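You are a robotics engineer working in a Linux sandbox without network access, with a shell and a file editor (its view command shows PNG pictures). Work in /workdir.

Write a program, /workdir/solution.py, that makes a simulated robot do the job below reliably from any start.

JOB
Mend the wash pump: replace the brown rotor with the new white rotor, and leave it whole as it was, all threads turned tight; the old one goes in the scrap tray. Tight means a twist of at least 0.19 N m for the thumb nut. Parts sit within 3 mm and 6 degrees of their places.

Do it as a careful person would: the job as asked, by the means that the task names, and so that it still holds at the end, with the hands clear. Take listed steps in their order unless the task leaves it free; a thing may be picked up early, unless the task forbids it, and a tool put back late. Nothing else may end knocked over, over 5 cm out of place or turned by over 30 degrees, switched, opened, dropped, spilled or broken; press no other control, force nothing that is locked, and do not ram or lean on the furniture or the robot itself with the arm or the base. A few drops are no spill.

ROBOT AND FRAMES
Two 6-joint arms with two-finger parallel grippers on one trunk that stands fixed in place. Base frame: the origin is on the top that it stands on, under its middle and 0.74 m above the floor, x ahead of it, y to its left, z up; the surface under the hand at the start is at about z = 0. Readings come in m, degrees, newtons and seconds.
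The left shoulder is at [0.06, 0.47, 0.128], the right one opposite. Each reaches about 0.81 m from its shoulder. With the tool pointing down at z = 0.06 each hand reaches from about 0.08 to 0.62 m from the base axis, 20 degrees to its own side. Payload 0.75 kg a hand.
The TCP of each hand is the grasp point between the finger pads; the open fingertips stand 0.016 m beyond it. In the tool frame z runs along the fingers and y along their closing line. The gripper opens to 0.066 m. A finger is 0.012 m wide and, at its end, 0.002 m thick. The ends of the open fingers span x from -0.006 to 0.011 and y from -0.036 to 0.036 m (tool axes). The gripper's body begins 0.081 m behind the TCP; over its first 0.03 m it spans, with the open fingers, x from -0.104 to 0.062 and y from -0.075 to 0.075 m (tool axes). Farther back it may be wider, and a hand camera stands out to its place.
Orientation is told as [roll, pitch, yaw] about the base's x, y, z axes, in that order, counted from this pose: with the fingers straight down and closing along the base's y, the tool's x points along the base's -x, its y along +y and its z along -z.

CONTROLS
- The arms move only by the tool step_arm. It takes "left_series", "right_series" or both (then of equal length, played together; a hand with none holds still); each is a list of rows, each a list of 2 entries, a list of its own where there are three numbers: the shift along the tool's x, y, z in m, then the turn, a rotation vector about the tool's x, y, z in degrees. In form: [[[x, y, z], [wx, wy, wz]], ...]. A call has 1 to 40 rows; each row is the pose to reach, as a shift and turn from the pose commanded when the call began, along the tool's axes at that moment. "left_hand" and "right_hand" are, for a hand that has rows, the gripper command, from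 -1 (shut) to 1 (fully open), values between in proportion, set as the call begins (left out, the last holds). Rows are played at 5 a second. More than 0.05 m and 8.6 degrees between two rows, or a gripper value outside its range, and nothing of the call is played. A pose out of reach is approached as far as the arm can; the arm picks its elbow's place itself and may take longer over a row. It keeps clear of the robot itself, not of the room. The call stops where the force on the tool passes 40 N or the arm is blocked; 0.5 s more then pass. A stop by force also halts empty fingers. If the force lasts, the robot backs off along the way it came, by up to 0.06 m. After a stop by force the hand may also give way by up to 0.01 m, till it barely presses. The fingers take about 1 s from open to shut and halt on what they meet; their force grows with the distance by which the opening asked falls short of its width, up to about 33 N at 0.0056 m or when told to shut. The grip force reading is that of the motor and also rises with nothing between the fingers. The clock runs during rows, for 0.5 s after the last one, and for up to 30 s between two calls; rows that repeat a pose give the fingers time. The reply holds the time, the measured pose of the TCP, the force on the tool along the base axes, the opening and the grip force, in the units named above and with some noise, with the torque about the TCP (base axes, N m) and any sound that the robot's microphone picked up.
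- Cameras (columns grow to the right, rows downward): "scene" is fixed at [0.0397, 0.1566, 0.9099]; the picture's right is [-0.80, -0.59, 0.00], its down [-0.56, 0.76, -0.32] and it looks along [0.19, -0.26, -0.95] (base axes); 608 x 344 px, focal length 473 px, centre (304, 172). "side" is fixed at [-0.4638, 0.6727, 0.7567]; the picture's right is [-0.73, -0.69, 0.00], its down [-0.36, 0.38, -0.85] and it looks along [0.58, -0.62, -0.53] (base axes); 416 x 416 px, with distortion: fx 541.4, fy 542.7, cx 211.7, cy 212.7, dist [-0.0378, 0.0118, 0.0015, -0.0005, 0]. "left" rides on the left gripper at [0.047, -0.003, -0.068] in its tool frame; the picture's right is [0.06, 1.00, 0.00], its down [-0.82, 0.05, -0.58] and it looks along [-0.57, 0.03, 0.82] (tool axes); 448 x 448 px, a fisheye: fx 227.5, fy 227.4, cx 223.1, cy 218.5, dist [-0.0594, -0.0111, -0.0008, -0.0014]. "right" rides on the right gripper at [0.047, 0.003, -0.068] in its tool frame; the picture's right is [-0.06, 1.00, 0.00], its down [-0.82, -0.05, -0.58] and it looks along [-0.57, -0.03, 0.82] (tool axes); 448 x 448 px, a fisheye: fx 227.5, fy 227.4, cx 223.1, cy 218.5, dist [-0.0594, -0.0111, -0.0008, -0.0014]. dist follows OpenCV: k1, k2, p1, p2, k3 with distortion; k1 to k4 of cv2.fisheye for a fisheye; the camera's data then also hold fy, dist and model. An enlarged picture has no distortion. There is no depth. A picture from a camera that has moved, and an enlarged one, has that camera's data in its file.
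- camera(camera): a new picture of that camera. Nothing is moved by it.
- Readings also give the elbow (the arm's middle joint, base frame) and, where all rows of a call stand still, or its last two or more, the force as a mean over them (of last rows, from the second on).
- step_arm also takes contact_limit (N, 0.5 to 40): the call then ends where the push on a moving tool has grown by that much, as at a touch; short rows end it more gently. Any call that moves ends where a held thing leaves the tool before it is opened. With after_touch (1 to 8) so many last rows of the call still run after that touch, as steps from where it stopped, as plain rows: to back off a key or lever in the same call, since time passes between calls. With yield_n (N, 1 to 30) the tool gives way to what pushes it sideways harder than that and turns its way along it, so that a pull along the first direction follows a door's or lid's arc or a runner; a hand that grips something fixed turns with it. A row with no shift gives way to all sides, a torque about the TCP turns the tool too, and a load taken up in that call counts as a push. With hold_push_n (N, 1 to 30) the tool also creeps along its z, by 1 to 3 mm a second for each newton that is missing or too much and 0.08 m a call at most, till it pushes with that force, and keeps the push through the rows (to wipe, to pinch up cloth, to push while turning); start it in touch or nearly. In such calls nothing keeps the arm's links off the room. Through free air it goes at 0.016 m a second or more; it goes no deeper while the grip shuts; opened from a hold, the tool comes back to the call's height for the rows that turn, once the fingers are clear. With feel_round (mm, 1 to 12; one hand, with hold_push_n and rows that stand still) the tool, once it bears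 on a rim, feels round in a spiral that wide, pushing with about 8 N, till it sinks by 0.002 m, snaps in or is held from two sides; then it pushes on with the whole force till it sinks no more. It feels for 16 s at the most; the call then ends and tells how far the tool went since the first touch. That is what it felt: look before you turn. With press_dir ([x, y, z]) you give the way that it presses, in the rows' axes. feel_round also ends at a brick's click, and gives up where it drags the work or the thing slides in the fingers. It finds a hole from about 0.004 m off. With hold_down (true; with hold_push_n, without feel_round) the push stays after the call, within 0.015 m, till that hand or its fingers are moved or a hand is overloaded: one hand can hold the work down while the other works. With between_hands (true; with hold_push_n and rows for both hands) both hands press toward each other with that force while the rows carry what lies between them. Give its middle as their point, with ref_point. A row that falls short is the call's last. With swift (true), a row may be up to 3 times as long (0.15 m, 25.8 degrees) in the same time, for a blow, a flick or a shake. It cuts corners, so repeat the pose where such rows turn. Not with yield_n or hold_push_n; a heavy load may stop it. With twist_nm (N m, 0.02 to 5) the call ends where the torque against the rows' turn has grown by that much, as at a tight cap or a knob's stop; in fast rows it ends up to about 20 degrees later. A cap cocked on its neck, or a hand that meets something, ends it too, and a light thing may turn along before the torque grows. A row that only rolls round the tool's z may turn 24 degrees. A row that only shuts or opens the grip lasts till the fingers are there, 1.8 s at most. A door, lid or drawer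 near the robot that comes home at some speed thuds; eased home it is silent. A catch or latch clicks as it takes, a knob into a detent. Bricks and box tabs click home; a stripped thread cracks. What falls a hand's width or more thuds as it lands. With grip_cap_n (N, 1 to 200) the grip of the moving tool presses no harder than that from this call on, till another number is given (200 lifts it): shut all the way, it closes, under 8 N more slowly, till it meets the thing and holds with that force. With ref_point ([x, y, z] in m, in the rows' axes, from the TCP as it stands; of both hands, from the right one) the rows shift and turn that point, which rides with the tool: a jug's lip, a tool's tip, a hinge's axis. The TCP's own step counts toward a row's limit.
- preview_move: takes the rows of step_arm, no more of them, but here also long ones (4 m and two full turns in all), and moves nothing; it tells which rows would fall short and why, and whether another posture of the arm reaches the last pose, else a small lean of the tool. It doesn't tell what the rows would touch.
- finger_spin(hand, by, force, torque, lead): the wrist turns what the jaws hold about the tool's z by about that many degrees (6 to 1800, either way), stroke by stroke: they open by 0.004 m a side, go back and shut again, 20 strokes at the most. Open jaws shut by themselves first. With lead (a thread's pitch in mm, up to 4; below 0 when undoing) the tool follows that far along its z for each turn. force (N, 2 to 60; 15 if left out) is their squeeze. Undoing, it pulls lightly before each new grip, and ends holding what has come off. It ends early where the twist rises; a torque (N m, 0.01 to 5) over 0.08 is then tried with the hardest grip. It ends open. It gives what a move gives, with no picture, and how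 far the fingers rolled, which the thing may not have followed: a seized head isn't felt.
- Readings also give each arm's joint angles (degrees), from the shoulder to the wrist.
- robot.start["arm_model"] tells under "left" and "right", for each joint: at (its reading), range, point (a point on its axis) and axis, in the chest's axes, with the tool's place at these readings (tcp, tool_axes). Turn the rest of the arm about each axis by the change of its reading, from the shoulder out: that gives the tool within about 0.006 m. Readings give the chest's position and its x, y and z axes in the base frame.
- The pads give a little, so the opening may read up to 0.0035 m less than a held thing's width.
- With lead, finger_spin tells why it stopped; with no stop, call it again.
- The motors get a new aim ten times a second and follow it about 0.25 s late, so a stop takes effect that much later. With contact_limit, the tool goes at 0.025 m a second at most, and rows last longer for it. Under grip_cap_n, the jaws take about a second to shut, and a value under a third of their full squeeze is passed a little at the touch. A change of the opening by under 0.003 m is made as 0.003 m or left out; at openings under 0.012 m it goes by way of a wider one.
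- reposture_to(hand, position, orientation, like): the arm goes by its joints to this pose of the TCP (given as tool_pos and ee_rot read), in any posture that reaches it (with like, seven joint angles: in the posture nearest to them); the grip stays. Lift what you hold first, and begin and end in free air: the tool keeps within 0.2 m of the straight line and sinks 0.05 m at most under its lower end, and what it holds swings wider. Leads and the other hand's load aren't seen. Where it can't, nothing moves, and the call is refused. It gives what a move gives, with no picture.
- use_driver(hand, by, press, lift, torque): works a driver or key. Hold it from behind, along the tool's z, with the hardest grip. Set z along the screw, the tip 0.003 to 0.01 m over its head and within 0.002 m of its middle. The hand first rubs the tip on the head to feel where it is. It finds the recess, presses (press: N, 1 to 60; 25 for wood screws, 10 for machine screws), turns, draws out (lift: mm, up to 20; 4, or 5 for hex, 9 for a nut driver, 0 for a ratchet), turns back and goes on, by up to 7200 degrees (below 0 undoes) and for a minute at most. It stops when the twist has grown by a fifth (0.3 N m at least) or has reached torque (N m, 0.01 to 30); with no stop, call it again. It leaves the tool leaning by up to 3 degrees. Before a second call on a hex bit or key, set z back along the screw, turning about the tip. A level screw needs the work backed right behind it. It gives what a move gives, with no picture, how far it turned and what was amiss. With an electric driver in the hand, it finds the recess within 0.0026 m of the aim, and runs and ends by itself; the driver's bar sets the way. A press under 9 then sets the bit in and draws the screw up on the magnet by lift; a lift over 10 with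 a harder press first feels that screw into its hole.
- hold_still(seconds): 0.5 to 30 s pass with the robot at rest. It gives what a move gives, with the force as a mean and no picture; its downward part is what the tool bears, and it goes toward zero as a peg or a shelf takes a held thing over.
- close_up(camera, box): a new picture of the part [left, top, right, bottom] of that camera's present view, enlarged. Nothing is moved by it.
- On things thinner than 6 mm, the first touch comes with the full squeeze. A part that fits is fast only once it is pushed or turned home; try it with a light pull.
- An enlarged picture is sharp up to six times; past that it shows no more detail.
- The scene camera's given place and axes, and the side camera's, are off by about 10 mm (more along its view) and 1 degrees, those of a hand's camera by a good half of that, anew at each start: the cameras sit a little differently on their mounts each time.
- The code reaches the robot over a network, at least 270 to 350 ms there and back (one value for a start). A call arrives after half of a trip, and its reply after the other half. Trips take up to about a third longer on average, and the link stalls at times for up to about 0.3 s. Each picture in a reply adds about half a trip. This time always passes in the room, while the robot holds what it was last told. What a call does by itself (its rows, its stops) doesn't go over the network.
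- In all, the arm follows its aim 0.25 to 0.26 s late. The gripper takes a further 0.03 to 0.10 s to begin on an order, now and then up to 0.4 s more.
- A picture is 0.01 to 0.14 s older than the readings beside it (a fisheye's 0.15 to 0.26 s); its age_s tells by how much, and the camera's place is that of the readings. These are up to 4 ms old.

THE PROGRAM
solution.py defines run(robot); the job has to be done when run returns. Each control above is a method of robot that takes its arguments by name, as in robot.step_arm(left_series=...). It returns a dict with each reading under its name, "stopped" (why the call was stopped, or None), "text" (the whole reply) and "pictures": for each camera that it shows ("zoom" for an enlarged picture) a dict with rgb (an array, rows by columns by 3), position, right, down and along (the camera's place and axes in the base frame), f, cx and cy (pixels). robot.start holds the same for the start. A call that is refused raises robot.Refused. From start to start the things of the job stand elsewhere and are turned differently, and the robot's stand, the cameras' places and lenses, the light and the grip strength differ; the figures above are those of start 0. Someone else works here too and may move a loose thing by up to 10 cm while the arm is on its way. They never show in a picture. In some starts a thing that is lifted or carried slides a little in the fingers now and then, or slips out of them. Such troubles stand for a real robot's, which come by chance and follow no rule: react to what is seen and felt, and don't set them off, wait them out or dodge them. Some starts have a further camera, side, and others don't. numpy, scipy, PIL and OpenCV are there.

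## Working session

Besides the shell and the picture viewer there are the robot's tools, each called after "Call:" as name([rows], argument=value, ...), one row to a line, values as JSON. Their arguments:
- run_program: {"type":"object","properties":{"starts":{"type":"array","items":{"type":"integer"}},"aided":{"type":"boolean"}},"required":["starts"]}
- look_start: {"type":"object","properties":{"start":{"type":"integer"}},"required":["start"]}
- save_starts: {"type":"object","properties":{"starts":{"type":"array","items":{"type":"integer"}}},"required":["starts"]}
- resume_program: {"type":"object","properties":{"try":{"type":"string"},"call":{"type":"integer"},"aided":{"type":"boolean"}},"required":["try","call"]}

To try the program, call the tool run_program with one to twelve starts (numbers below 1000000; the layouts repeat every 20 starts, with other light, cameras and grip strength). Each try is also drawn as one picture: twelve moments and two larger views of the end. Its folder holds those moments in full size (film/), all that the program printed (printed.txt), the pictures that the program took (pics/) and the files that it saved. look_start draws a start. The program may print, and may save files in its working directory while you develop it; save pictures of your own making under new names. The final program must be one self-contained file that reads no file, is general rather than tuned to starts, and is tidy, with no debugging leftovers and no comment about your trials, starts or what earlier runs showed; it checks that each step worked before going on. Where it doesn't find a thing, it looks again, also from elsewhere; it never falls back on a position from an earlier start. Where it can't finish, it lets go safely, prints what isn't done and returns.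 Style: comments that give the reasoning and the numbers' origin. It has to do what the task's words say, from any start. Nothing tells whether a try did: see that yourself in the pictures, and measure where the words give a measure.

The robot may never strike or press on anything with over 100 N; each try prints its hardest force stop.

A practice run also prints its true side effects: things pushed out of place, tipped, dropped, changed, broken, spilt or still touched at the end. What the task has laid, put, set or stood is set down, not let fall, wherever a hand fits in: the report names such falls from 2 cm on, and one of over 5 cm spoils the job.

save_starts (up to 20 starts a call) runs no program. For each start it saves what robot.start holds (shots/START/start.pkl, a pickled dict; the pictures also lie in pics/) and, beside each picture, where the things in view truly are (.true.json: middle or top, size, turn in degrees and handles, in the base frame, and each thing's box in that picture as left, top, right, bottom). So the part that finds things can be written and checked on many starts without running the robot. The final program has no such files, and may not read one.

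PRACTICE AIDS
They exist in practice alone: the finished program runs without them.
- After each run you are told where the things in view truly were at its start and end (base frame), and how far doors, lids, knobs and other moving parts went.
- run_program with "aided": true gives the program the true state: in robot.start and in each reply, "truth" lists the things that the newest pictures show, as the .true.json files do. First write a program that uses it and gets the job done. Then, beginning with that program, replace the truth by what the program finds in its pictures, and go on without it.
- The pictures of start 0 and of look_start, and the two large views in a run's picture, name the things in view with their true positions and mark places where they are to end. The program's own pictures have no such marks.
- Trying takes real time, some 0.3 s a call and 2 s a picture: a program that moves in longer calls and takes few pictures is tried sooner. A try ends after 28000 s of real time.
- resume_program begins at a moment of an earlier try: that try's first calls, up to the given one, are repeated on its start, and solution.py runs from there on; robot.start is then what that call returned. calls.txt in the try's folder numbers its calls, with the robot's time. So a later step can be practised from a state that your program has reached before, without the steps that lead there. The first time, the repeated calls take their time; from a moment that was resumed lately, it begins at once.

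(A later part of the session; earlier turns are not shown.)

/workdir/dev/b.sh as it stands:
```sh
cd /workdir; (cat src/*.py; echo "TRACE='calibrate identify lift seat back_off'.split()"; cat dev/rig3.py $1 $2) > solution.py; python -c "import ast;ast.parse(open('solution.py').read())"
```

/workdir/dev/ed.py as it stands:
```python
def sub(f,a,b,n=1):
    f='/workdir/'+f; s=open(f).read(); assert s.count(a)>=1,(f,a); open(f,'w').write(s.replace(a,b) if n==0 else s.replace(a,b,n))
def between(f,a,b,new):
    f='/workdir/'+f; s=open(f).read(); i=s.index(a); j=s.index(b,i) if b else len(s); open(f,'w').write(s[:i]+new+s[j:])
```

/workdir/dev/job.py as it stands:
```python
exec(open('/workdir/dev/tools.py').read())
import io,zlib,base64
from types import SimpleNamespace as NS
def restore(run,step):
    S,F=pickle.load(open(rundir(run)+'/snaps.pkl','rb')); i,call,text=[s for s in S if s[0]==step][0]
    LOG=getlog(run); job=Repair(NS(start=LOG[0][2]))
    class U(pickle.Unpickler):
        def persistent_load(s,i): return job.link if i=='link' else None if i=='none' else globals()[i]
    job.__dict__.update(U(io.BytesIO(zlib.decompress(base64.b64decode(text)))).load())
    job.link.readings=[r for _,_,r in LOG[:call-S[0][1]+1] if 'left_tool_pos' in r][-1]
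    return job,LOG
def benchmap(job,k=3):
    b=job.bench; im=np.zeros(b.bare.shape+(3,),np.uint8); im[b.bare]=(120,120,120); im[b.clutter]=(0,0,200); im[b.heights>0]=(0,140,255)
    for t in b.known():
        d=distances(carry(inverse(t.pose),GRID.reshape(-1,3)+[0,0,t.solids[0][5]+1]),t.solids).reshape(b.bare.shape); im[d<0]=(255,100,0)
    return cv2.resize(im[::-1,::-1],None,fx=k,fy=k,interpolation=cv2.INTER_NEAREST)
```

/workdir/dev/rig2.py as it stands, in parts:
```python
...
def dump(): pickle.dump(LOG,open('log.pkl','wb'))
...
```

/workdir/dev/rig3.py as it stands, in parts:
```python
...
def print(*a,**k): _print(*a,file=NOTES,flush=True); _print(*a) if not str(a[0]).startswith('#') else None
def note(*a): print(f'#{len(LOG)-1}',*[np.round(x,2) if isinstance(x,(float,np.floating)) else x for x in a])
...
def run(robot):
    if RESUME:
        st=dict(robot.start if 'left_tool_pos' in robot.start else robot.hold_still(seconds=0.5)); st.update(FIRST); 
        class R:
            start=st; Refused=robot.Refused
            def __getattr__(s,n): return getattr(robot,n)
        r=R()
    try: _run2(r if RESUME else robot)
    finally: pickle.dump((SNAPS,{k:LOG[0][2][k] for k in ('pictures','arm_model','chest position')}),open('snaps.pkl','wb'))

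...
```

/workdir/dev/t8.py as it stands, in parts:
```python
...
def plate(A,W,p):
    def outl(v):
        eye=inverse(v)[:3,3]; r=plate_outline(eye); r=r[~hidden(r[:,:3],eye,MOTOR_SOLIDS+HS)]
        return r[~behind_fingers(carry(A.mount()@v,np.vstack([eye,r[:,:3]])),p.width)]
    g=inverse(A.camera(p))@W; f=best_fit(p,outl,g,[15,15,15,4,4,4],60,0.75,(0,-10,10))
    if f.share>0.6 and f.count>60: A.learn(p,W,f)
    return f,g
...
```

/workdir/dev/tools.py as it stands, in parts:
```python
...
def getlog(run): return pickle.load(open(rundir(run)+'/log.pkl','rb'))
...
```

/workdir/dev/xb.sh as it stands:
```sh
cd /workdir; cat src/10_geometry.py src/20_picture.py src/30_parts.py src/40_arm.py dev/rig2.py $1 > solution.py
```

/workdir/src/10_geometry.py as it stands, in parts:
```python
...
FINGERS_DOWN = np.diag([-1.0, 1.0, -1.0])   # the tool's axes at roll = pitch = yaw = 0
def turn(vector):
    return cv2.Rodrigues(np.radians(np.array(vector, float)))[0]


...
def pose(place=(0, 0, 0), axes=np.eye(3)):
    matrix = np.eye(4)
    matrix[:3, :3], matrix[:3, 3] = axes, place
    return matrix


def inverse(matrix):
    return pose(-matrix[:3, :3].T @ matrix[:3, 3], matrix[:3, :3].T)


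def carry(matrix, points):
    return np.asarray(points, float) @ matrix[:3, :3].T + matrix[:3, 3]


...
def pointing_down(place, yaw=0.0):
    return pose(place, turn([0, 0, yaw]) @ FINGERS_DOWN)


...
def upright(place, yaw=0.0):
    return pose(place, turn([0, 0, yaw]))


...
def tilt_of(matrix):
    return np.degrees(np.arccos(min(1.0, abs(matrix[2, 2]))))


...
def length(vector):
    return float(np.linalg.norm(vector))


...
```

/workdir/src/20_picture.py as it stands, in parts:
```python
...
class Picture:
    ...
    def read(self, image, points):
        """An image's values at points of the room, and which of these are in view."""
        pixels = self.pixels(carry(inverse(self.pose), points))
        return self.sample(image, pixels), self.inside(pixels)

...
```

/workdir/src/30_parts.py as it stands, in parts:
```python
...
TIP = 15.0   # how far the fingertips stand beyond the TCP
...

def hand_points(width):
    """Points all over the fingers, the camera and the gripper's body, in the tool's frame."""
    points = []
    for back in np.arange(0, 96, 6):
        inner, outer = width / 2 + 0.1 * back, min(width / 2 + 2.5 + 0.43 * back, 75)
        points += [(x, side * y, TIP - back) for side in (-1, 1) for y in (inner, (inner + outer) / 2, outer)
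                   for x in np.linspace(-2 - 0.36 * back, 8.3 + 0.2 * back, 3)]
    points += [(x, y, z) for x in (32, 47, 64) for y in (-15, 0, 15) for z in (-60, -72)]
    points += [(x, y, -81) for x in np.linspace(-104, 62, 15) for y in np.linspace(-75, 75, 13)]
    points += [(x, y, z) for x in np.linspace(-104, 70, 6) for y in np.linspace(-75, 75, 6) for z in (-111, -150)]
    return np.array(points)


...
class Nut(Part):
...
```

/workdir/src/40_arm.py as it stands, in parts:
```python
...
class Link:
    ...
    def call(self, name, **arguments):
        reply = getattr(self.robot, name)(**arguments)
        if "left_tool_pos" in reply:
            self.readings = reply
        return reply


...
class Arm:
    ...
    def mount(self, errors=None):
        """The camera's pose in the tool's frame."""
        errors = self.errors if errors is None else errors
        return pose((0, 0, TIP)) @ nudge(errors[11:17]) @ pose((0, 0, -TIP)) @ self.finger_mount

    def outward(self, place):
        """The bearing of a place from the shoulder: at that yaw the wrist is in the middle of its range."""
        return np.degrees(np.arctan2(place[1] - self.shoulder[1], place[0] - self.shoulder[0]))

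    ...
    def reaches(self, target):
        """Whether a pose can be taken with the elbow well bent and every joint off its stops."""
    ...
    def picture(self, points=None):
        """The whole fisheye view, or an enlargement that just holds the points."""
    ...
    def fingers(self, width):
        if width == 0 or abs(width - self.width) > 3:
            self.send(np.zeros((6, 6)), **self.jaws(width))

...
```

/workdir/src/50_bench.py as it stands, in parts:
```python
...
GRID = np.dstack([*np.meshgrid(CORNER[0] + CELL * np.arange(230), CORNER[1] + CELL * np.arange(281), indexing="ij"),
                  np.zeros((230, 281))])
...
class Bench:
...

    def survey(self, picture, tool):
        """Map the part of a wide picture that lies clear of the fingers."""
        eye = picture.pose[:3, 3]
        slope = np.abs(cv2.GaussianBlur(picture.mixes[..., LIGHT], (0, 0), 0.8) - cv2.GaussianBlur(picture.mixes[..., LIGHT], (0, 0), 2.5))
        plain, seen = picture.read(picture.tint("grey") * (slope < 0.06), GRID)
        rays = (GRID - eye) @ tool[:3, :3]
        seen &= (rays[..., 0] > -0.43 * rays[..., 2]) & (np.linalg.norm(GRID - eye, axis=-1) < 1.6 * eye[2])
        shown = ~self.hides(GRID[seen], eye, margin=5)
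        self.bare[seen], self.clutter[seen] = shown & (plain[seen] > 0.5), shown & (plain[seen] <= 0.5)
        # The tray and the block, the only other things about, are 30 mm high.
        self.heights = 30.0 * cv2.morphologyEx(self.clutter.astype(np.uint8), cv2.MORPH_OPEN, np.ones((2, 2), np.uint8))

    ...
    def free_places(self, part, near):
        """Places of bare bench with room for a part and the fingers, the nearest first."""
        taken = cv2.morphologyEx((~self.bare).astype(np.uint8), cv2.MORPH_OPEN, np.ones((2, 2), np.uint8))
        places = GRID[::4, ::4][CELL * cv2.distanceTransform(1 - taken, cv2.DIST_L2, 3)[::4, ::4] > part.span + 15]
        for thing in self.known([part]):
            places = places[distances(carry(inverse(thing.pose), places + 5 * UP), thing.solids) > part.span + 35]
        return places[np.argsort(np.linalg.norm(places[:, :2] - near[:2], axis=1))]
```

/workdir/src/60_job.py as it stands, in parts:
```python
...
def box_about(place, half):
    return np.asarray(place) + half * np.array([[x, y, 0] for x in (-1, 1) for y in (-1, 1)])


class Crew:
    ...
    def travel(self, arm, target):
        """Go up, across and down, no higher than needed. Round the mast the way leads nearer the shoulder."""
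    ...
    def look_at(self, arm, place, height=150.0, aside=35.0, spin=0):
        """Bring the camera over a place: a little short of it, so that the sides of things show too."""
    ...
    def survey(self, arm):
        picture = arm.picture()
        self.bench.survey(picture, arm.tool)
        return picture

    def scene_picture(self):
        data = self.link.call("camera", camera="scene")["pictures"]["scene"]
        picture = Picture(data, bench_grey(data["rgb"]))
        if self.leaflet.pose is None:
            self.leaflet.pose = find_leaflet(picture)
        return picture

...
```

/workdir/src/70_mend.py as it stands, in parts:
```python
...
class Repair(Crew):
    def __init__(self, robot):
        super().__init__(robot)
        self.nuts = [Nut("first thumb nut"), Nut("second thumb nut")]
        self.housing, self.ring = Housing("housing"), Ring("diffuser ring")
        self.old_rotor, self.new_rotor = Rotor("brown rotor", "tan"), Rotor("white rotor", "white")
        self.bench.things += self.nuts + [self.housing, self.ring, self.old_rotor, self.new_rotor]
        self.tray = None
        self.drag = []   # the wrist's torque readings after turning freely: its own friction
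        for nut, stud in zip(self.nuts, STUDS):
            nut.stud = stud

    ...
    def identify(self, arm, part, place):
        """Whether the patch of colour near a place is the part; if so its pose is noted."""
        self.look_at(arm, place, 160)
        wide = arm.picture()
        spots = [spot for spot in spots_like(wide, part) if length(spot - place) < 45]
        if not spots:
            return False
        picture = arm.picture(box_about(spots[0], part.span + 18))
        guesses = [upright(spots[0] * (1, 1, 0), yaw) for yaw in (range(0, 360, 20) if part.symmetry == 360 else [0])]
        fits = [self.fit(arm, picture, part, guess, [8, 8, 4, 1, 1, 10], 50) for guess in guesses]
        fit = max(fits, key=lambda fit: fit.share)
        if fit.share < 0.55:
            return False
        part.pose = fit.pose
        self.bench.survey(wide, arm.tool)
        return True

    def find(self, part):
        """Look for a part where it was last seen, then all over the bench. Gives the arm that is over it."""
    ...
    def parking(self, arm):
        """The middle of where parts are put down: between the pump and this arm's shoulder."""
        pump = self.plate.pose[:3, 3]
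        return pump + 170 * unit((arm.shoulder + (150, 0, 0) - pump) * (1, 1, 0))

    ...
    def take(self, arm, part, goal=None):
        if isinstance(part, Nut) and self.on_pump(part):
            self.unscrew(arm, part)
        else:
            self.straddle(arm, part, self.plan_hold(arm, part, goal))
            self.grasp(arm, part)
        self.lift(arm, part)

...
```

View /workdir/pics/m.png

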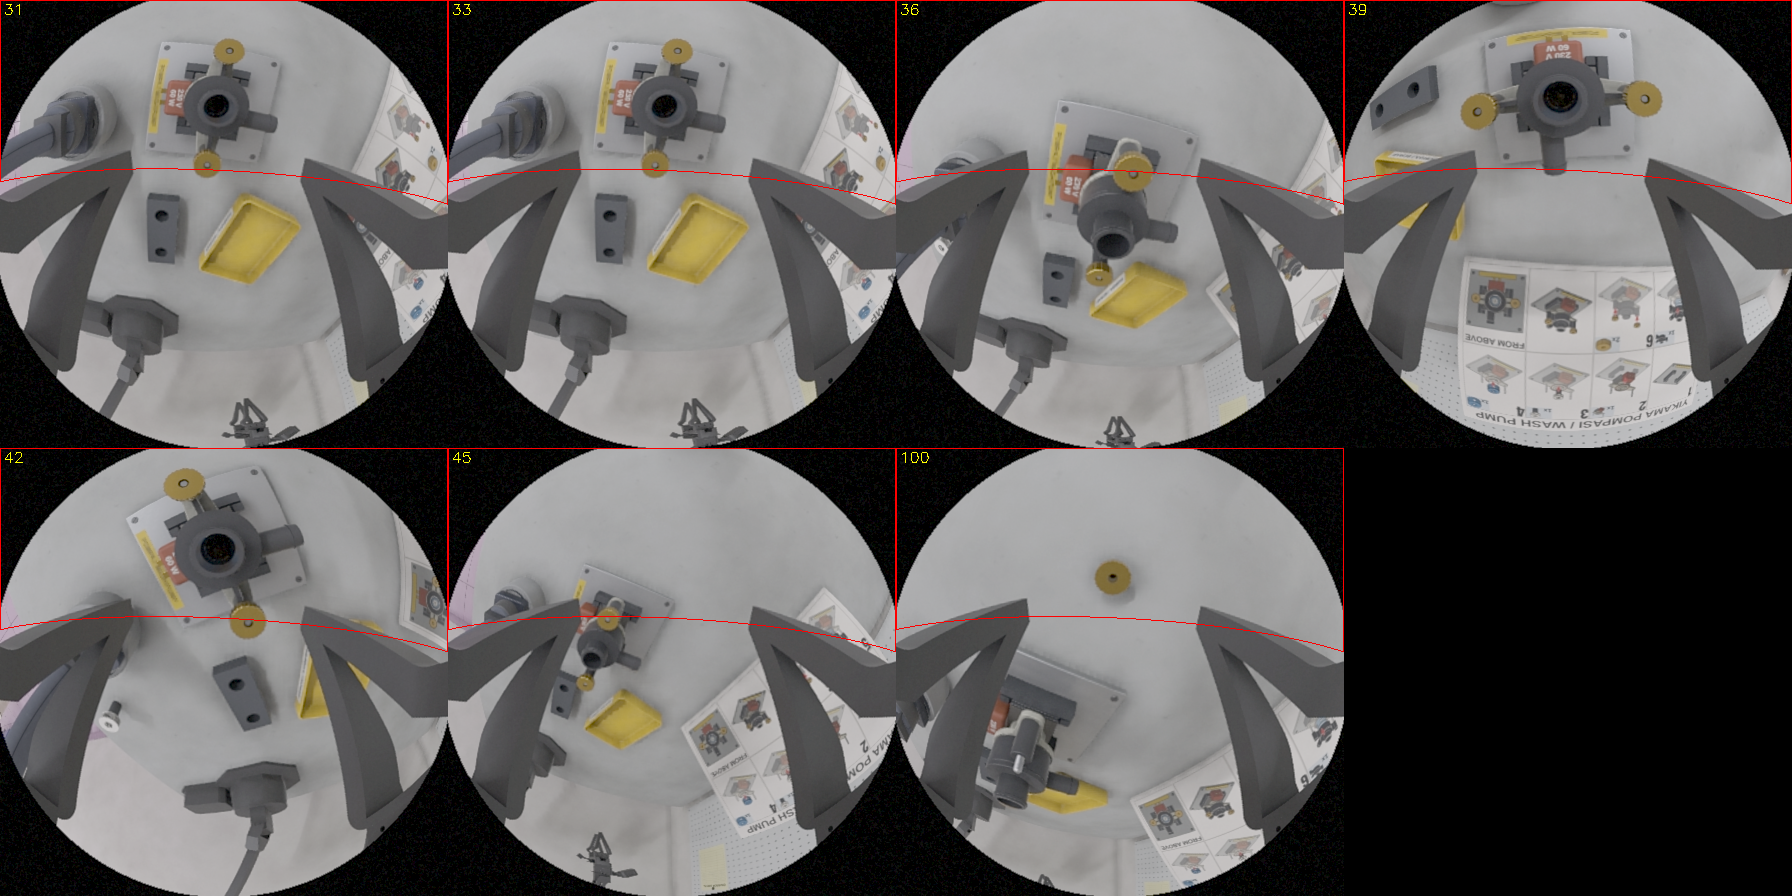

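```bash
cd /workdir && python - <<'E'
exec(open('/workdir/dev/job.py').read())
for d in sorted(glob.glob('/workdir/runs/016_*')):
    LOG=getlog(d); seen={}
    for name,k,r in LOG:
        if 'note' in r: seen[r['note']['side']]=r['note']['mount']
    print(d[-8:],*[(s,m[:3,3],round(tilt_of(m))) for s,m in seen.items()], LOG[0][2]['pictures']['left']['f'])
E
cat runs/016_start0/printed.txt | tail -5; cat runs/016_start5/printed.txt | tail -8
```

```text
6_start0 ('left', array([ 45.42,  -0.3 , -75.41]), 35) ('right', array([ 46.46,  -2.02, -63.03]), 35) 227.5
_start10 ('right', array([ 43.38,   0.53, -71.09]), 36) ('left', array([ 53.59,  -7.66, -81.7 ]), 35) 227.5
_start12 ('left', array([ 50.65,   5.04, -74.22]), 35) ('right', array([ 49.29,   3.2 , -75.88]), 35) 227.5
_start14 ('right', array([ 51.07,   8.82, -77.86]), 35) ('left', array([ 41.66,   6.42, -65.53]), 35) 227.5
_start16 ('right', array([ 48.92,   1.88, -73.71]), 35) ('left', array([ 33.76,  -0.37, -63.11]), 35) 227.5
_start18 ('left', array([ 36.17,  -4.64, -56.43]), 35) ('right', array([ 46.79,  -1.38, -79.15]), 36) 227.5
_start19 ('right', array([ 45.39,   2.78, -62.79]), 35) ('left', array([ 36.43,  -0.67, -62.6 ]), 36) 227.5
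6_start2 ('left', array([ 47.23,  -3.89, -68.62]), 35) ('right', array([ 52.5 ,  -1.15, -82.42]), 35) 227.5
6_start3 ('left', array([ 57.03,  -1.58, -72.  ]), 35) ('right', array([ 41.13,   2.67, -60.78]), 36) 227.5
6_start5 ('right', array([ 53.89,   5.07, -82.02]), 35) ('left', array([ 50.83,  -4.53, -78.31]), 35) 227.5
6_start7 ('right', array([ 40.62,   5.93, -62.22]), 35) ('left', array([ 44.81,  -3.93, -78.39]), 35) 227.5
6_start9 ('right', array([ 49.67,   3.11, -66.03]), 35) ('left', array([ 37.62,  -9.69, -64.05]), 36) 227.5
The pump is mended; twist on the nuts: 0.32 N m and 0.35 N m
real 2350 cpu 50
the left arm was stopped: stopped in row 8 (left hand): the held thing left the tool; the commanded pose is now the measured one; trying again
the fingers have lost the first thumb nut; trying again
the first thumb nut is nowhere to be seen; trying again
the first thumb nut is nowhere to be seen; trying again
Stopped, since the first thumb nut is nowhere to be seen. Not done: screw on the first thumb nut, screw on the second thumb nut, check that the first thumb nut is tight, take the hands away.
real 2184 cpu 80
```

```bash
cd /workdir && python - <<'E'
exec(open('dev/ed.py').read())
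sub('src/50_bench.py','''    def survey(self, picture, tool):
        """Map the part of a wide picture that lies clear of the fingers."""''','''    def survey(self, picture, arm):
        """Map the part of a wide picture that lies clear of the fingers."""''')
sub('src/50_bench.py','''        rays = (GRID - eye) @ tool[:3, :3]
        seen &= (rays[..., 0] > -0.43 * rays[..., 2]) & (np.linalg.norm(GRID - eye, axis=-1) < 1.6 * eye[2])
''','''        seen &= clear_of_fingers(carry(inverse(arm.tool), GRID), arm.mount()[:3, 3], arm.width)
        seen &= np.linalg.norm(GRID - eye, axis=-1) < 1.6 * eye[2]
''')
sub('src/30_parts.py','''def hand_points(width):''','''def clear_of_fingers(points, eye, width):
    """Which far points, in the tool's frame, the eye sees well over the fingertips or between them."""
    rays = points - eye
    x, y, _ = np.moveaxis(eye + rays * (TIP - eye[2]) / np.maximum(rays[..., 2:], 1e-3), -1, 0)
    return (rays[..., 2] > 0) & ((x > 12) | (np.abs(y) < width / 2 - 5))


def hand_points(width):''')
sub('src/60_job.py','self.bench.survey(picture, arm.tool)','self.bench.survey(picture, arm)')
sub('src/70_mend.py','self.bench.survey(wide, arm.tool)','self.bench.survey(wide, arm)')
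E
cat > dev/exp_drop.py <<'E'

# ---- experiment: drop each part and photograph it ----
RNG=[None]; DROPS=[]
def things():
    for _,_,r in LOG[::-1]:
        if r.get('truth'): return r['truth']
def drop(self,arm):
    rng=RNG[0]=RNG[0] or np.random.default_rng(int(1e4*abs(self.link.robot.start['left_tool_pos'][0])))
    part=arm.held
    near=self.parking(arm)+(0,30 if arm is self.left else -30,0)
    places=self.bench.free_places(self.housing,near)
    place=places[0] if len(places) else near
    lean=rng.choice([0,0,20,35,-30]); h=rng.uniform(50,120)
    tool=pose(place+(0,0,h+part.waist+TIP),turn([0,0,arm.outward(place)+rng.uniform(-30,30)])@turn([0,-lean,0])@FINGERS_DOWN)
    if not arm.reaches(tool): tool=pointing_down(tool[:3,3],arm.outward(place)); lean=0
    self.travel(arm,tool); before=part.middle; arm.picture()
    arm.held=None; part.pose=None; arm.fingers(66); self.link.call('hold_still',seconds=2)
    self.look_at(arm,place,330,0); n0=len(LOG); self.bench.survey(arm.picture(),arm); self.scene_picture()
    key={'first':'nut','second':'nut','housing':'housing','diffuser':'ring','brown':'brown','white':'white'}[part.name.split()[0]]
    T=[x for n in (n0,n0+1) for x in LOG[n][2]['truth'] if key in x['name'] and 'centre' in x]
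    T=[x for x in T if not any(o is not part and isinstance(o,type(part)) and o.pose is not None and length(o.middle-1000*np.array(x['centre']))<14 for o in self.bench.things)]
    if not T: note('DROP lost',part.name); return
    x=T[0]; c=1000*np.array(x['centre']); note('DROP',part.name,'lean',lean,'h',h,'moved',c-before,'tilt',x['tilt'],'size',x['size'])
    if c[2]<-20 or length(c-arm.shoulder)>600: return
    part.pose=upright((c[0],c[1],max(0,c[2]-part.height/2)),x['yaw']+90); pics=[]
    for height,aside,spin in ((160,35,0),(130,70,80),(130,70,-80)):
        try: self.look_at(arm,c,height,aside,spin)
        except Trouble as t: note(str(t)); continue
        pics.append(len(LOG)); arm.picture(); arm.picture(box_about(c,part.span+22))
    DROPS.append(dict(name=part.name,truth=x,wide=n0,pics=pics,plate=self.plate.pose,motor=self.motor.pose,others={t.name:t.pose for t in self.bench.things}))
    pickle.dump(DROPS,open('drops.pkl','wb'))
def _steps2(self):
    def one(part):
        def f():
            arm=self.find(part); self.take(arm,part); drop(self,arm); return True
        return f
    return [("pump",self.prepare),("white",partial(self.find,self.new_rotor)),("room",self.find_room)]+[(p.name,one(p)) for p in self.nuts+[self.housing,self.ring,self.old_rotor,self.new_rotor]]
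_steps=_steps2
Nut.twist=0
E
sh dev/b.sh dev/exp_drop.py
```

```text
(no output)
```

Call:
run_program(starts=[4,8,11,13,15,17,16,1,6,0,2,3], aided=true)

```text
start 4: the program ran to its end; ended at 756 s after 302 calls; force stops 0; side effects: wj rotor worn was dropped, not set down; picture: runs/017_start4/film.png
truly, at the start (base frame, m): pump motor middle [0.256, 0.08, 0.055], turned -90.0 degrees; white rotor middle [0.381, 0.216, 0.023], turned 173.0 degrees; diffuser ring middle [0.27, 0.08, 0.071], turned -90.0 degrees; pump housing middle [0.286, 0.08, 0.086], turned -90.0 degrees; thumb nut middle [0.27, 0.132, 0.097], turned -90.0 degrees; thumb nut middle [0.27, 0.028, 0.097], turned -90.0 degrees; scrap top [0.314, -0.162, 0.004], turned -104.0 degrees; scrap tray middle [0.314, -0.162, 0.015], turned -104.0 degrees; leaflet middle [0.596, 0.031, 0.133], turned -85.0 degrees
truly, at the end (base frame, m): pump motor middle [0.255, 0.08, 0.055], turned -90.0 degrees; white rotor middle [0.087, 0.268, 0.014], turned 139.0 degrees; diffuser ring middle [0.373, 0.423, 0.013], turned -52.0 degrees; pump housing middle [0.214, 0.354, 0.044], turned -121.0 degrees; thumb nut middle [0.301, 0.236, 0.007], turned -50.0 degrees; thumb nut middle [0.193, 0.295, 0.007], turned -111.0 degrees; brown rotor middle [0.115, 0.148, 0.014], turned -44.0 degrees; scrap top [0.314, -0.162, 0.004], turned -104.0 degrees; scrap tray middle [0.314, -0.162, 0.015], turned -104.0 degrees
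The pump is mended; twist on the nuts: 0.00 N m and 0.00 N m
real 877 cpu 36

start 8: the program ran to its end; ended at 752 s after 316 calls; force stops 0; side effects: none; picture: runs/017_start8/film.png
truly, at the start (base frame, m): pump motor middle [0.256, 0.13, 0.055], turned -90.0 degrees; white rotor middle [0.168, 0.05, 0.023], turned 107.0 degrees; pump housing middle [0.286, 0.13, 0.086], turned -90.0 degrees; thumb nut middle [0.27, 0.182, 0.097], turned -90.0 degrees; thumb nut middle [0.27, 0.078, 0.097], turned -90.0 degrees; brown rotor middle [0.27, 0.13, 0.055], turned -90.0 degrees; scrap top [0.301, -0.148, 0.004], turned -116.0 degrees; scrap tray middle [0.301, -0.148, 0.015], turned -116.0 degrees; leaflet middle [0.653, 0.18, 0.133], turned -85.0 degrees
truly, at the end (base frame, m): pump motor middle [0.255, 0.13, 0.055], turned -90.0 degrees; white rotor middle [0.403, 0.458, 0.014], turned 137.0 degrees; diffuser ring middle [0.125, 0.293, 0.013], turned -119.0 degrees; pump housing middle [0.292, 0.293, 0.044], turned -63.0 degrees; thumb nut middle [0.234, 0.326, 0.007], turned -113.0 degrees; thumb nut middle [0.268, 0.423, 0.007], turned -132.0 degrees; brown rotor middle [0.419, -0.024, 0.014], turned -109.0 degrees; scrap top [0.301, -0.148, 0.004], turned -116.0 degrees; leaflet middle [0.653, 0.18, 0.133], turned -85.0 degrees; scrap tray middle [0.301, -0.148, 0.015], turned -116.0 degrees
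The pump is mended; twist on the nuts: 0.00 N m and 0.00 N m
real 923 cpu 37

start 11: the program ran to its end; ended at 636 s after 265 calls; force stops 0; side effects: wj rotor worn is still touched; picture: runs/017_start11/film.png
truly, at the start (base frame, m): pump motor middle [0.256, 0.13, 0.055], turned -90.0 degrees; white rotor middle [0.409, 0.112, 0.023], turned -76.0 degrees; pump housing middle [0.286, 0.13, 0.086], turned -90.0 degrees; thumb nut middle [0.27, 0.182, 0.097], turned -90.0 degrees; thumb nut middle [0.27, 0.078, 0.097], turned -90.0 degrees; brown rotor middle [0.27, 0.13, 0.055], turned -90.0 degrees; scrap top [0.453, -0.037, 0.004], turned -80.0 degrees; scrap tray middle [0.453, -0.037, 0.015], turned -80.0 degrees; leaflet middle [0.641, 0.077, 0.133], turned -90.0 degrees
truly, at the end (base frame, m): pump motor middle [0.255, 0.129, 0.055], turned -90.0 degrees; white rotor middle [0.409, 0.112, 0.023], turned -76.0 degrees; diffuser ring middle [0.455, 0.269, 0.013], turned -77.0 degrees; pump housing middle [0.172, 0.343, 0.039], turned -133.0 degrees; thumb nut middle [0.312, 0.296, 0.007], turned -27.0 degrees; thumb nut middle [0.265, 0.296, 0.013], turned 62.0 degrees; brown rotor middle [0.237, 0.044, 0.347], turned -90.0 degrees; scrap top [0.453, -0.037, 0.004], turned -80.0 degrees; scrap tray middle [0.453, -0.037, 0.015], turned -80.0 degrees
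the right arm has no clear way; trying again
there is no room to take the brown rotor; trying again
there is no room to take the brown rotor; trying again
Stopped, since there is no room to take the brown rotor. Not done: brown rotor, white rotor.
real 827 cpu 41

start 13: the program ran to its end; ended at 949 s after 394 calls; force stops 0; side effects: wj rotor worn was dropped, not set down; picture: runs/017_start13/film.png
truly, at the start (base frame, m): pump motor middle [0.256, 0.08, 0.055], turned -90.0 degrees; white rotor middle [0.137, 0.128, 0.023], turned 77.0 degrees; diffuser ring middle [0.27, 0.08, 0.071], turned -90.0 degrees; pump housing middle [0.286, 0.08, 0.086], turned -90.0 degrees; thumb nut middle [0.27, 0.132, 0.097], turned -90.0 degrees; thumb nut middle [0.27, 0.028, 0.097], turned -90.0 degrees; brown rotor middle [0.27, 0.08, 0.055], turned -90.0 degrees; scrap top [0.328, -0.17, 0.004], turned -83.0 degrees; scrap tray middle [0.328, -0.17, 0.015], turned -83.0 degrees; leaflet middle [0.551, 0.018, 0.133], turned -82.0 degrees
truly, at the end (base frame, m): pump motor middle [0.255, 0.08, 0.055], turned -89.0 degrees; white rotor middle [0.137, 0.128, 0.023], turned 77.0 degrees; diffuser ring middle [0.261, 0.327, 0.013], turned -31.0 degrees; pump housing middle [0.172, 0.267, 0.028], turned -107.0 degrees; thumb nut middle [0.249, 0.225, 0.007], turned 155.0 degrees; thumb nut middle [0.274, 0.47, 0.013], turned -74.0 degrees; brown rotor middle [0.257, -0.057, 0.014], turned -147.0 degrees; scrap top [0.328, -0.17, 0.004], turned -83.0 degrees; scrap tray middle [0.328, -0.17, 0.015], turned -83.0 degrees; leaflet middle [0.551, 0.018, 0.133], turned -82.0 degrees
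a place is out of the right arm's reach; trying again
the brown rotor is no longer where it was; trying again
the brown rotor is nowhere to be seen; trying again
the brown rotor is nowhere to be seen; trying again
Stopped, since the brown rotor is nowhere to be seen. Not done: brown rotor, white rotor.
real 1026 cpu 65

start 15: the program ran to its end; ended at 977 s after 394 calls; force stops 0; side effects: wj rotor worn was dropped, not set down; picture: runs/017_start15/film.png
truly, at the start (base frame, m): pump motor middle [0.256, 0.08, 0.055], turned -90.0 degrees; white rotor middle [0.124, 0.066, 0.023], turned -78.0 degrees; diffuser ring middle [0.27, 0.08, 0.071], turned -90.0 degrees; pump housing middle [0.286, 0.08, 0.086], turned -90.0 degrees; thumb nut middle [0.27, 0.132, 0.097], turned -90.0 degrees; thumb nut middle [0.27, 0.028, 0.097], turned -90.0 degrees; brown rotor middle [0.27, 0.08, 0.055], turned -90.0 degrees; scrap top [0.348, -0.119, 0.004], turned -69.0 degrees; scrap tray middle [0.348, -0.119, 0.015], turned -69.0 degrees; leaflet middle [0.584, 0.179, 0.133], turned -85.0 degrees
truly, at the end (base frame, m): pump motor middle [0.255, 0.08, 0.055], turned -90.0 degrees; white rotor middle [0.124, 0.066, 0.023], turned -78.0 degrees; diffuser ring middle [0.122, 0.112, 0.013], turned 126.0 degrees; pump housing middle [0.295, 0.343, 0.028], turned -127.0 degrees; thumb nut middle [0.199, 0.292, 0.007], turned 10.0 degrees; thumb nut middle [0.369, 0.285, 0.007], turned -150.0 degrees; brown rotor middle [0.443, -0.025, 0.023], turned 71.0 degrees; scrap top [0.348, -0.119, 0.004], turned -69.0 degrees; leaflet middle [0.584, 0.179, 0.133], turned -85.0 degrees
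a place is out of the right arm's reach; trying again
the brown rotor is no longer where it was; trying again
the brown rotor is nowhere to be seen; trying again
the brown rotor is nowhere to be seen; trying again
the right arm has no clear way; trying again
the right hand cannot get over a place to look at it; trying again
the right hand cannot get over a place to look at it; trying again
Stopped, since the right hand cannot get over a place to look at it. Not done: brown rotor, white rotor.
real 1061 cpu 77

start 17: the program ran to its end; ended at 1010 s after 421 calls; force stops 0; side effects: wj rotor worn was dropped, not set down; picture: runs/017_start17/film.png
truly, at the start (base frame, m): pump motor middle [0.256, 0.08, 0.055], turned -90.0 degrees; white rotor middle [0.177, -0.13, 0.023], turned 161.0 degrees; diffuser ring middle [0.27, 0.08, 0.071], turned -90.0 degrees; pump housing middle [0.286, 0.08, 0.086], turned -90.0 degrees; thumb nut middle [0.27, 0.132, 0.097], turned -90.0 degrees; thumb nut middle [0.27, 0.028, 0.097], turned -90.0 degrees; scrap top [0.338, -0.138, 0.004], turned -85.0 degrees; scrap tray middle [0.338, -0.138, 0.015], turned -85.0 degrees; leaflet middle [0.561, -0.015, 0.133], turned -80.0 degrees
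truly, at the end (base frame, m): pump motor middle [0.255, 0.08, 0.055], turned -90.0 degrees; white rotor middle [0.177, -0.13, 0.023], turned 161.0 degrees; diffuser ring middle [0.333, 0.356, 0.013], turned 37.0 degrees; pump housing middle [0.076, 0.291, 0.028], turned -150.0 degrees; thumb nut middle [0.229, 0.224, 0.007], turned 15.0 degrees; thumb nut middle [0.313, 0.297, 0.013], turned -146.0 degrees; brown rotor middle [0.232, -0.026, 0.023], turned 52.0 degrees; scrap top [0.338, -0.138, 0.004], turned -85.0 degrees; scrap tray middle [0.338, -0.138, 0.015], turned -85.0 degrees; leaflet middle [0.561, -0.015, 0.133], turned -80.0 degrees
the right arm has no clear way; trying again
the brown rotor is no longer where it was; trying again
the brown rotor is nowhere to be seen; trying again
the brown rotor is nowhere to be seen; trying again
Stopped, since the brown rotor is nowhere to be seen. Not done: brown rotor, white rotor.
real 1090 cpu 71

start 16: the program ran to its end; ended at 685 s after 283 calls; force stops 0; side effects: wj rotor worn was dropped, not set down; picture: runs/017_start16/film.png
truly, at the start (base frame, m): pump motor middle [0.156, 0.03, 0.055], turned -90.0 degrees; white rotor middle [-0.073, -0.117, 0.023], turned -5.0 degrees; diffuser ring middle [0.17, 0.03, 0.071], turned -90.0 degrees; pump housing middle [0.186, 0.03, 0.086], turned -90.0 degrees; thumb nut middle [0.17, 0.082, 0.097], turned -90.0 degrees; thumb nut middle [0.17, -0.022, 0.097], turned -90.0 degrees; brown rotor middle [0.17, 0.03, 0.055], turned -90.0 degrees; scrap top [0.262, -0.177, 0.004], turned -109.0 degrees; leaflet middle [0.52, 0.047, 0.133], turned -99.0 degrees; scrap tray middle [0.262, -0.177, 0.015], turned -109.0 degrees
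truly, at the end (base frame, m): pump motor middle [0.155, 0.03, 0.055], turned -89.0 degrees; white rotor middle [-0.073, -0.117, 0.023], turned -5.0 degrees; diffuser ring middle [0.283, 0.317, 0.013], turned -64.0 degrees; pump housing middle [0.307, 0.167, 0.028], turned -171.0 degrees; thumb nut middle [0.182, 0.224, 0.007], turned -95.0 degrees; thumb nut middle [0.057, 0.169, 0.007], turned 174.0 degrees; brown rotor middle [0.244, 0.335, 0.014], turned -16.0 degrees; scrap top [0.262, -0.177, 0.004], turned -109.0 degrees; scrap tray middle [0.262, -0.177, 0.015], turned -109.0 degrees; leaflet middle [0.52, 0.047, 0.133], turned -99.0 degrees
the right arm has no clear way; trying again
the brown rotor is no longer where it was; trying again
a place is out of the right arm's reach; trying again
a place is out of the right arm's reach; trying again
Stopped, since a place is out of the right arm's reach. Not done: brown rotor, white rotor.
real 812 cpu 48

start 1: the program ran to its end; ended at 689 s after 283 calls; force stops 0; side effects: wj rotor worn was dropped, not set down; picture: runs/017_start1/film.png
truly, at the start (base frame, m): pump motor middle [0.206, 0.03, 0.055], turned -90.0 degrees; white rotor middle [0.155, -0.1, 0.023], turned -164.0 degrees; diffuser ring middle [0.22, 0.03, 0.071], turned -90.0 degrees; pump housing middle [0.236, 0.03, 0.086], turned -90.0 degrees; thumb nut middle [0.22, 0.082, 0.097], turned -90.0 degrees; thumb nut middle [0.22, -0.022, 0.097], turned -90.0 degrees; brown rotor middle [0.22, 0.03, 0.055], turned -90.0 degrees; scrap top [0.335, -0.171, 0.004], turned -96.0 degrees; scrap tray middle [0.335, -0.171, 0.015], turned -96.0 degrees; leaflet middle [0.594, -0.086, 0.133], turned -83.0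 degrees
truly, at the end (base frame, m): pump motor middle [0.205, 0.03, 0.055], turned -90.0 degrees; white rotor middle [0.155, -0.1, 0.023], turned -164.0 degrees; diffuser ring middle [0.456, 0.2, 0.013], turned 171.0 degrees; pump housing middle [0.108, 0.235, 0.028], turned -156.0 degrees; thumb nut middle [0.216, 0.254, 0.013], turned 164.0 degrees; thumb nut middle [0.17, 0.145, 0.007], turned -168.0 degrees; brown rotor middle [0.1, 0.147, 0.014], turned -113.0 degrees; scrap top [0.335, -0.171, 0.004], turned -96.0 degrees; scrap tray middle [0.335, -0.171, 0.015], turned -96.0 degrees
the right arm has no clear way; trying again
the brown rotor is no longer where it was; trying again
a place is out of the right arm's reach; trying again
a place is out of the right arm's reach; trying again
Stopped, since a place is out of the right arm's reach. Not done: brown rotor, white rotor.
real 887 cpu 46

start 6: the program ran to its end; ended at 1006 s after 407 calls; force stops 0; side effects: wj rotor worn was dropped, not set down; picture: runs/017_start6/film.png
truly, at the start (base frame, m): pump motor middle [0.206, 0.03, 0.055], turned -90.0 degrees; white rotor middle [0.332, -0.035, 0.023], turned -126.0 degrees; diffuser ring middle [0.22, 0.03, 0.071], turned -90.0 degrees; pump housing middle [0.236, 0.03, 0.086], turned -90.0 degrees; thumb nut middle [0.22, 0.082, 0.097], turned -90.0 degrees; thumb nut middle [0.22, -0.022, 0.097], turned -90.0 degrees; brown rotor middle [0.22, 0.03, 0.055], turned -90.0 degrees; scrap top [0.34, -0.218, 0.004], turned -90.0 degrees; scrap tray middle [0.34, -0.218, 0.015], turned -90.0 degrees; leaflet middle [0.523, 0.112, 0.133], turned -81.0 degrees
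truly, at the end (base frame, m): pump motor middle [0.205, 0.03, 0.055], turned -89.0 degrees; white rotor middle [0.332, -0.035, 0.023], turned -126.0 degrees; diffuser ring middle [0.079, 0.209, 0.023], turned -77.0 degrees; pump housing middle [0.321, 0.146, 0.028], turned -136.0 degrees; thumb nut middle [0.182, 0.259, 0.007], turned -156.0 degrees; thumb nut middle [0.394, 0.244, 0.012], turned 37.0 degrees; brown rotor middle [0.122, -0.042, 0.014], turned -97.0 degrees; scrap top [0.34, -0.218, 0.004], turned -90.0 degrees; scrap tray middle [0.34, -0.218, 0.015], turned -90.0 degrees; leaflet middle [0.523, 0.112, 0.133], turned -81.0 degrees
the right arm has no clear way; trying again
the brown rotor is no longer where it was; trying again
the brown rotor is nowhere to be seen; trying again
the brown rotor is nowhere to be seen; trying again
Stopped, since the brown rotor is nowhere to be seen. Not done: brown rotor, white rotor.
real 1147 cpu 69

start 0: the program ran to its end; ended at 438 s after 166 calls; force stops 0; side effects: none; picture: runs/017_start0/film.png
truly, at the start (base frame, m): pump motor middle [0.156, 0.03, 0.055], turned -90.0 degrees; white rotor middle [0.29, 0.13, 0.023], turned -134.0 degrees; diffuser ring middle [0.17, 0.03, 0.071], turned -90.0 degrees; pump housing middle [0.186, 0.03, 0.086], turned -90.0 degrees; thumb nut middle [0.17, 0.082, 0.097], turned -90.0 degrees; thumb nut middle [0.17, -0.022, 0.097], turned -90.0 degrees; brown rotor middle [0.17, 0.03, 0.055], turned -90.0 degrees; scrap top [0.274, -0.156, 0.004], turned -77.0 degrees; leaflet middle [0.496, -0.004, 0.133], turned -81.0 degrees; scrap tray middle [0.274, -0.156, 0.015], turned -77.0 degrees
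truly, at the end (base frame, m): pump motor middle [0.156, 0.031, 0.055], turned -90.0 degrees; white rotor middle [0.29, 0.13, 0.023], turned -134.0 degrees; diffuser ring middle [0.17, 0.031, 0.071], turned -90.0 degrees; pump housing middle [0.186, 0.031, 0.086], turned -90.0 degrees; thumb nut middle [0.152, 0.391, 0.007], turned 48.0 degrees; thumb nut middle [0.029, 0.349, 0.007], turned 177.0 degrees; brown rotor middle [0.17, 0.031, 0.055], turned -90.0 degrees; scrap top [0.274, -0.156, 0.004], turned -77.0 degrees; scrap tray middle [0.274, -0.156, 0.015], turned -77.0 degrees
the left arm has no clear way; trying again
the left arm has no clear way; trying again
Stopped, since the left arm has no clear way. Not done: housing, diffuser ring, brown rotor, white rotor.
real 593 cpu 33

start 2: the program ran to its end; ended at 813 s after 306 calls; force stops 0; side effects: none; picture: runs/017_start2/film.png
truly, at the start (base frame, m): pump motor middle [0.156, 0.08, 0.055], turned -90.0 degrees; white rotor middle [0.076, 0.204, 0.023], turned -120.0 degrees; diffuser ring middle [0.17, 0.08, 0.071], turned -90.0 degrees; pump housing middle [0.186, 0.08, 0.086], turned -90.0 degrees; thumb nut middle [0.17, 0.132, 0.097], turned -90.0 degrees; thumb nut middle [0.17, 0.028, 0.097], turned -90.0 degrees; brown rotor middle [0.17, 0.08, 0.055], turned -90.0 degrees; scrap top [0.23, -0.181, 0.004], turned -82.0 degrees; leaflet middle [0.456, -0.013, 0.133], turned -83.0 degrees; scrap tray middle [0.23, -0.181, 0.015], turned -82.0 degrees
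truly, at the end (base frame, m): pump motor middle [0.155, 0.081, 0.055], turned -90.0 degrees; white rotor middle [0.076, 0.204, 0.023], turned -120.0 degrees; diffuser ring middle [0.173, 0.044, 0.081], turned -176.0 degrees; pump housing middle [0.332, 0.334, 0.028], turned -144.0 degrees; thumb nut middle [0.274, 0.344, 0.007], turned 117.0 degrees; thumb nut middle [0.173, 0.272, 0.007], turned -112.0 degrees; brown rotor middle [0.17, 0.081, 0.055], turned -90.0 degrees; scrap top [0.23, -0.181, 0.004], turned -82.0 degrees; scrap tray middle [0.23, -0.181, 0.015], turned -82.0 degrees; leaflet middle [0.467, -0.026, 0.133], turned -86.0 degrees
the left arm has no clear way; trying again
the diffuser ring is no longer where it was; trying again
the diffuser ring is nowhere to be seen; trying again
the diffuser ring is nowhere to be seen; trying again
Stopped, since the diffuser ring is nowhere to be seen. Not done: diffuser ring, brown rotor, white rotor.
real 923 cpu 58

start 3: the program ran to its end; ended at 659 s after 271 calls; force stops 0; side effects: none; picture: runs/017_start3/film.png
truly, at the start (base frame, m): pump motor middle [0.206, 0.08, 0.055], turned -90.0 degrees; white rotor middle [0.095, 0.059, 0.023], turned 41.0 degrees; pump housing middle [0.236, 0.08, 0.086], turned -90.0 degrees; thumb nut middle [0.22, 0.132, 0.097], turned -90.0 degrees; thumb nut middle [0.22, 0.028, 0.097], turned -90.0 degrees; scrap top [0.355, -0.044, 0.004], turned -111.0 degrees; scrap tray middle [0.355, -0.044, 0.015], turned -111.0 degrees; leaflet middle [0.569, 0.14, 0.133], turned -93.0 degrees
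truly, at the end (base frame, m): pump motor middle [0.205, 0.08, 0.055], turned -90.0 degrees; white rotor middle [0.095, 0.059, 0.023], turned 41.0 degrees; pump housing middle [0.236, 0.08, 0.086], turned -90.0 degrees; thumb nut middle [0.219, 0.132, 0.103], turned 7.0 degrees; thumb nut middle [0.22, 0.028, 0.097], turned -90.0 degrees; scrap top [0.355, -0.044, 0.004], turned -111.0 degrees; leaflet middle [0.569, 0.14, 0.133], turned -93.0 degrees; scrap tray middle [0.355, -0.044, 0.015], turned -111.0 degrees
the left arm was stopped: stopped in row 5 (left hand): the held thing left the tool; the commanded pose is now the measured one; trying again
the first thumb nut is nowhere to be seen; trying again
the first thumb nut is nowhere to be seen; trying again
Stopped, since the first thumb nut is nowhere to be seen. Not done: first thumb nut, second thumb nut, housing, diffuser ring, brown rotor, white rotor.
real 738 cpu 58
```

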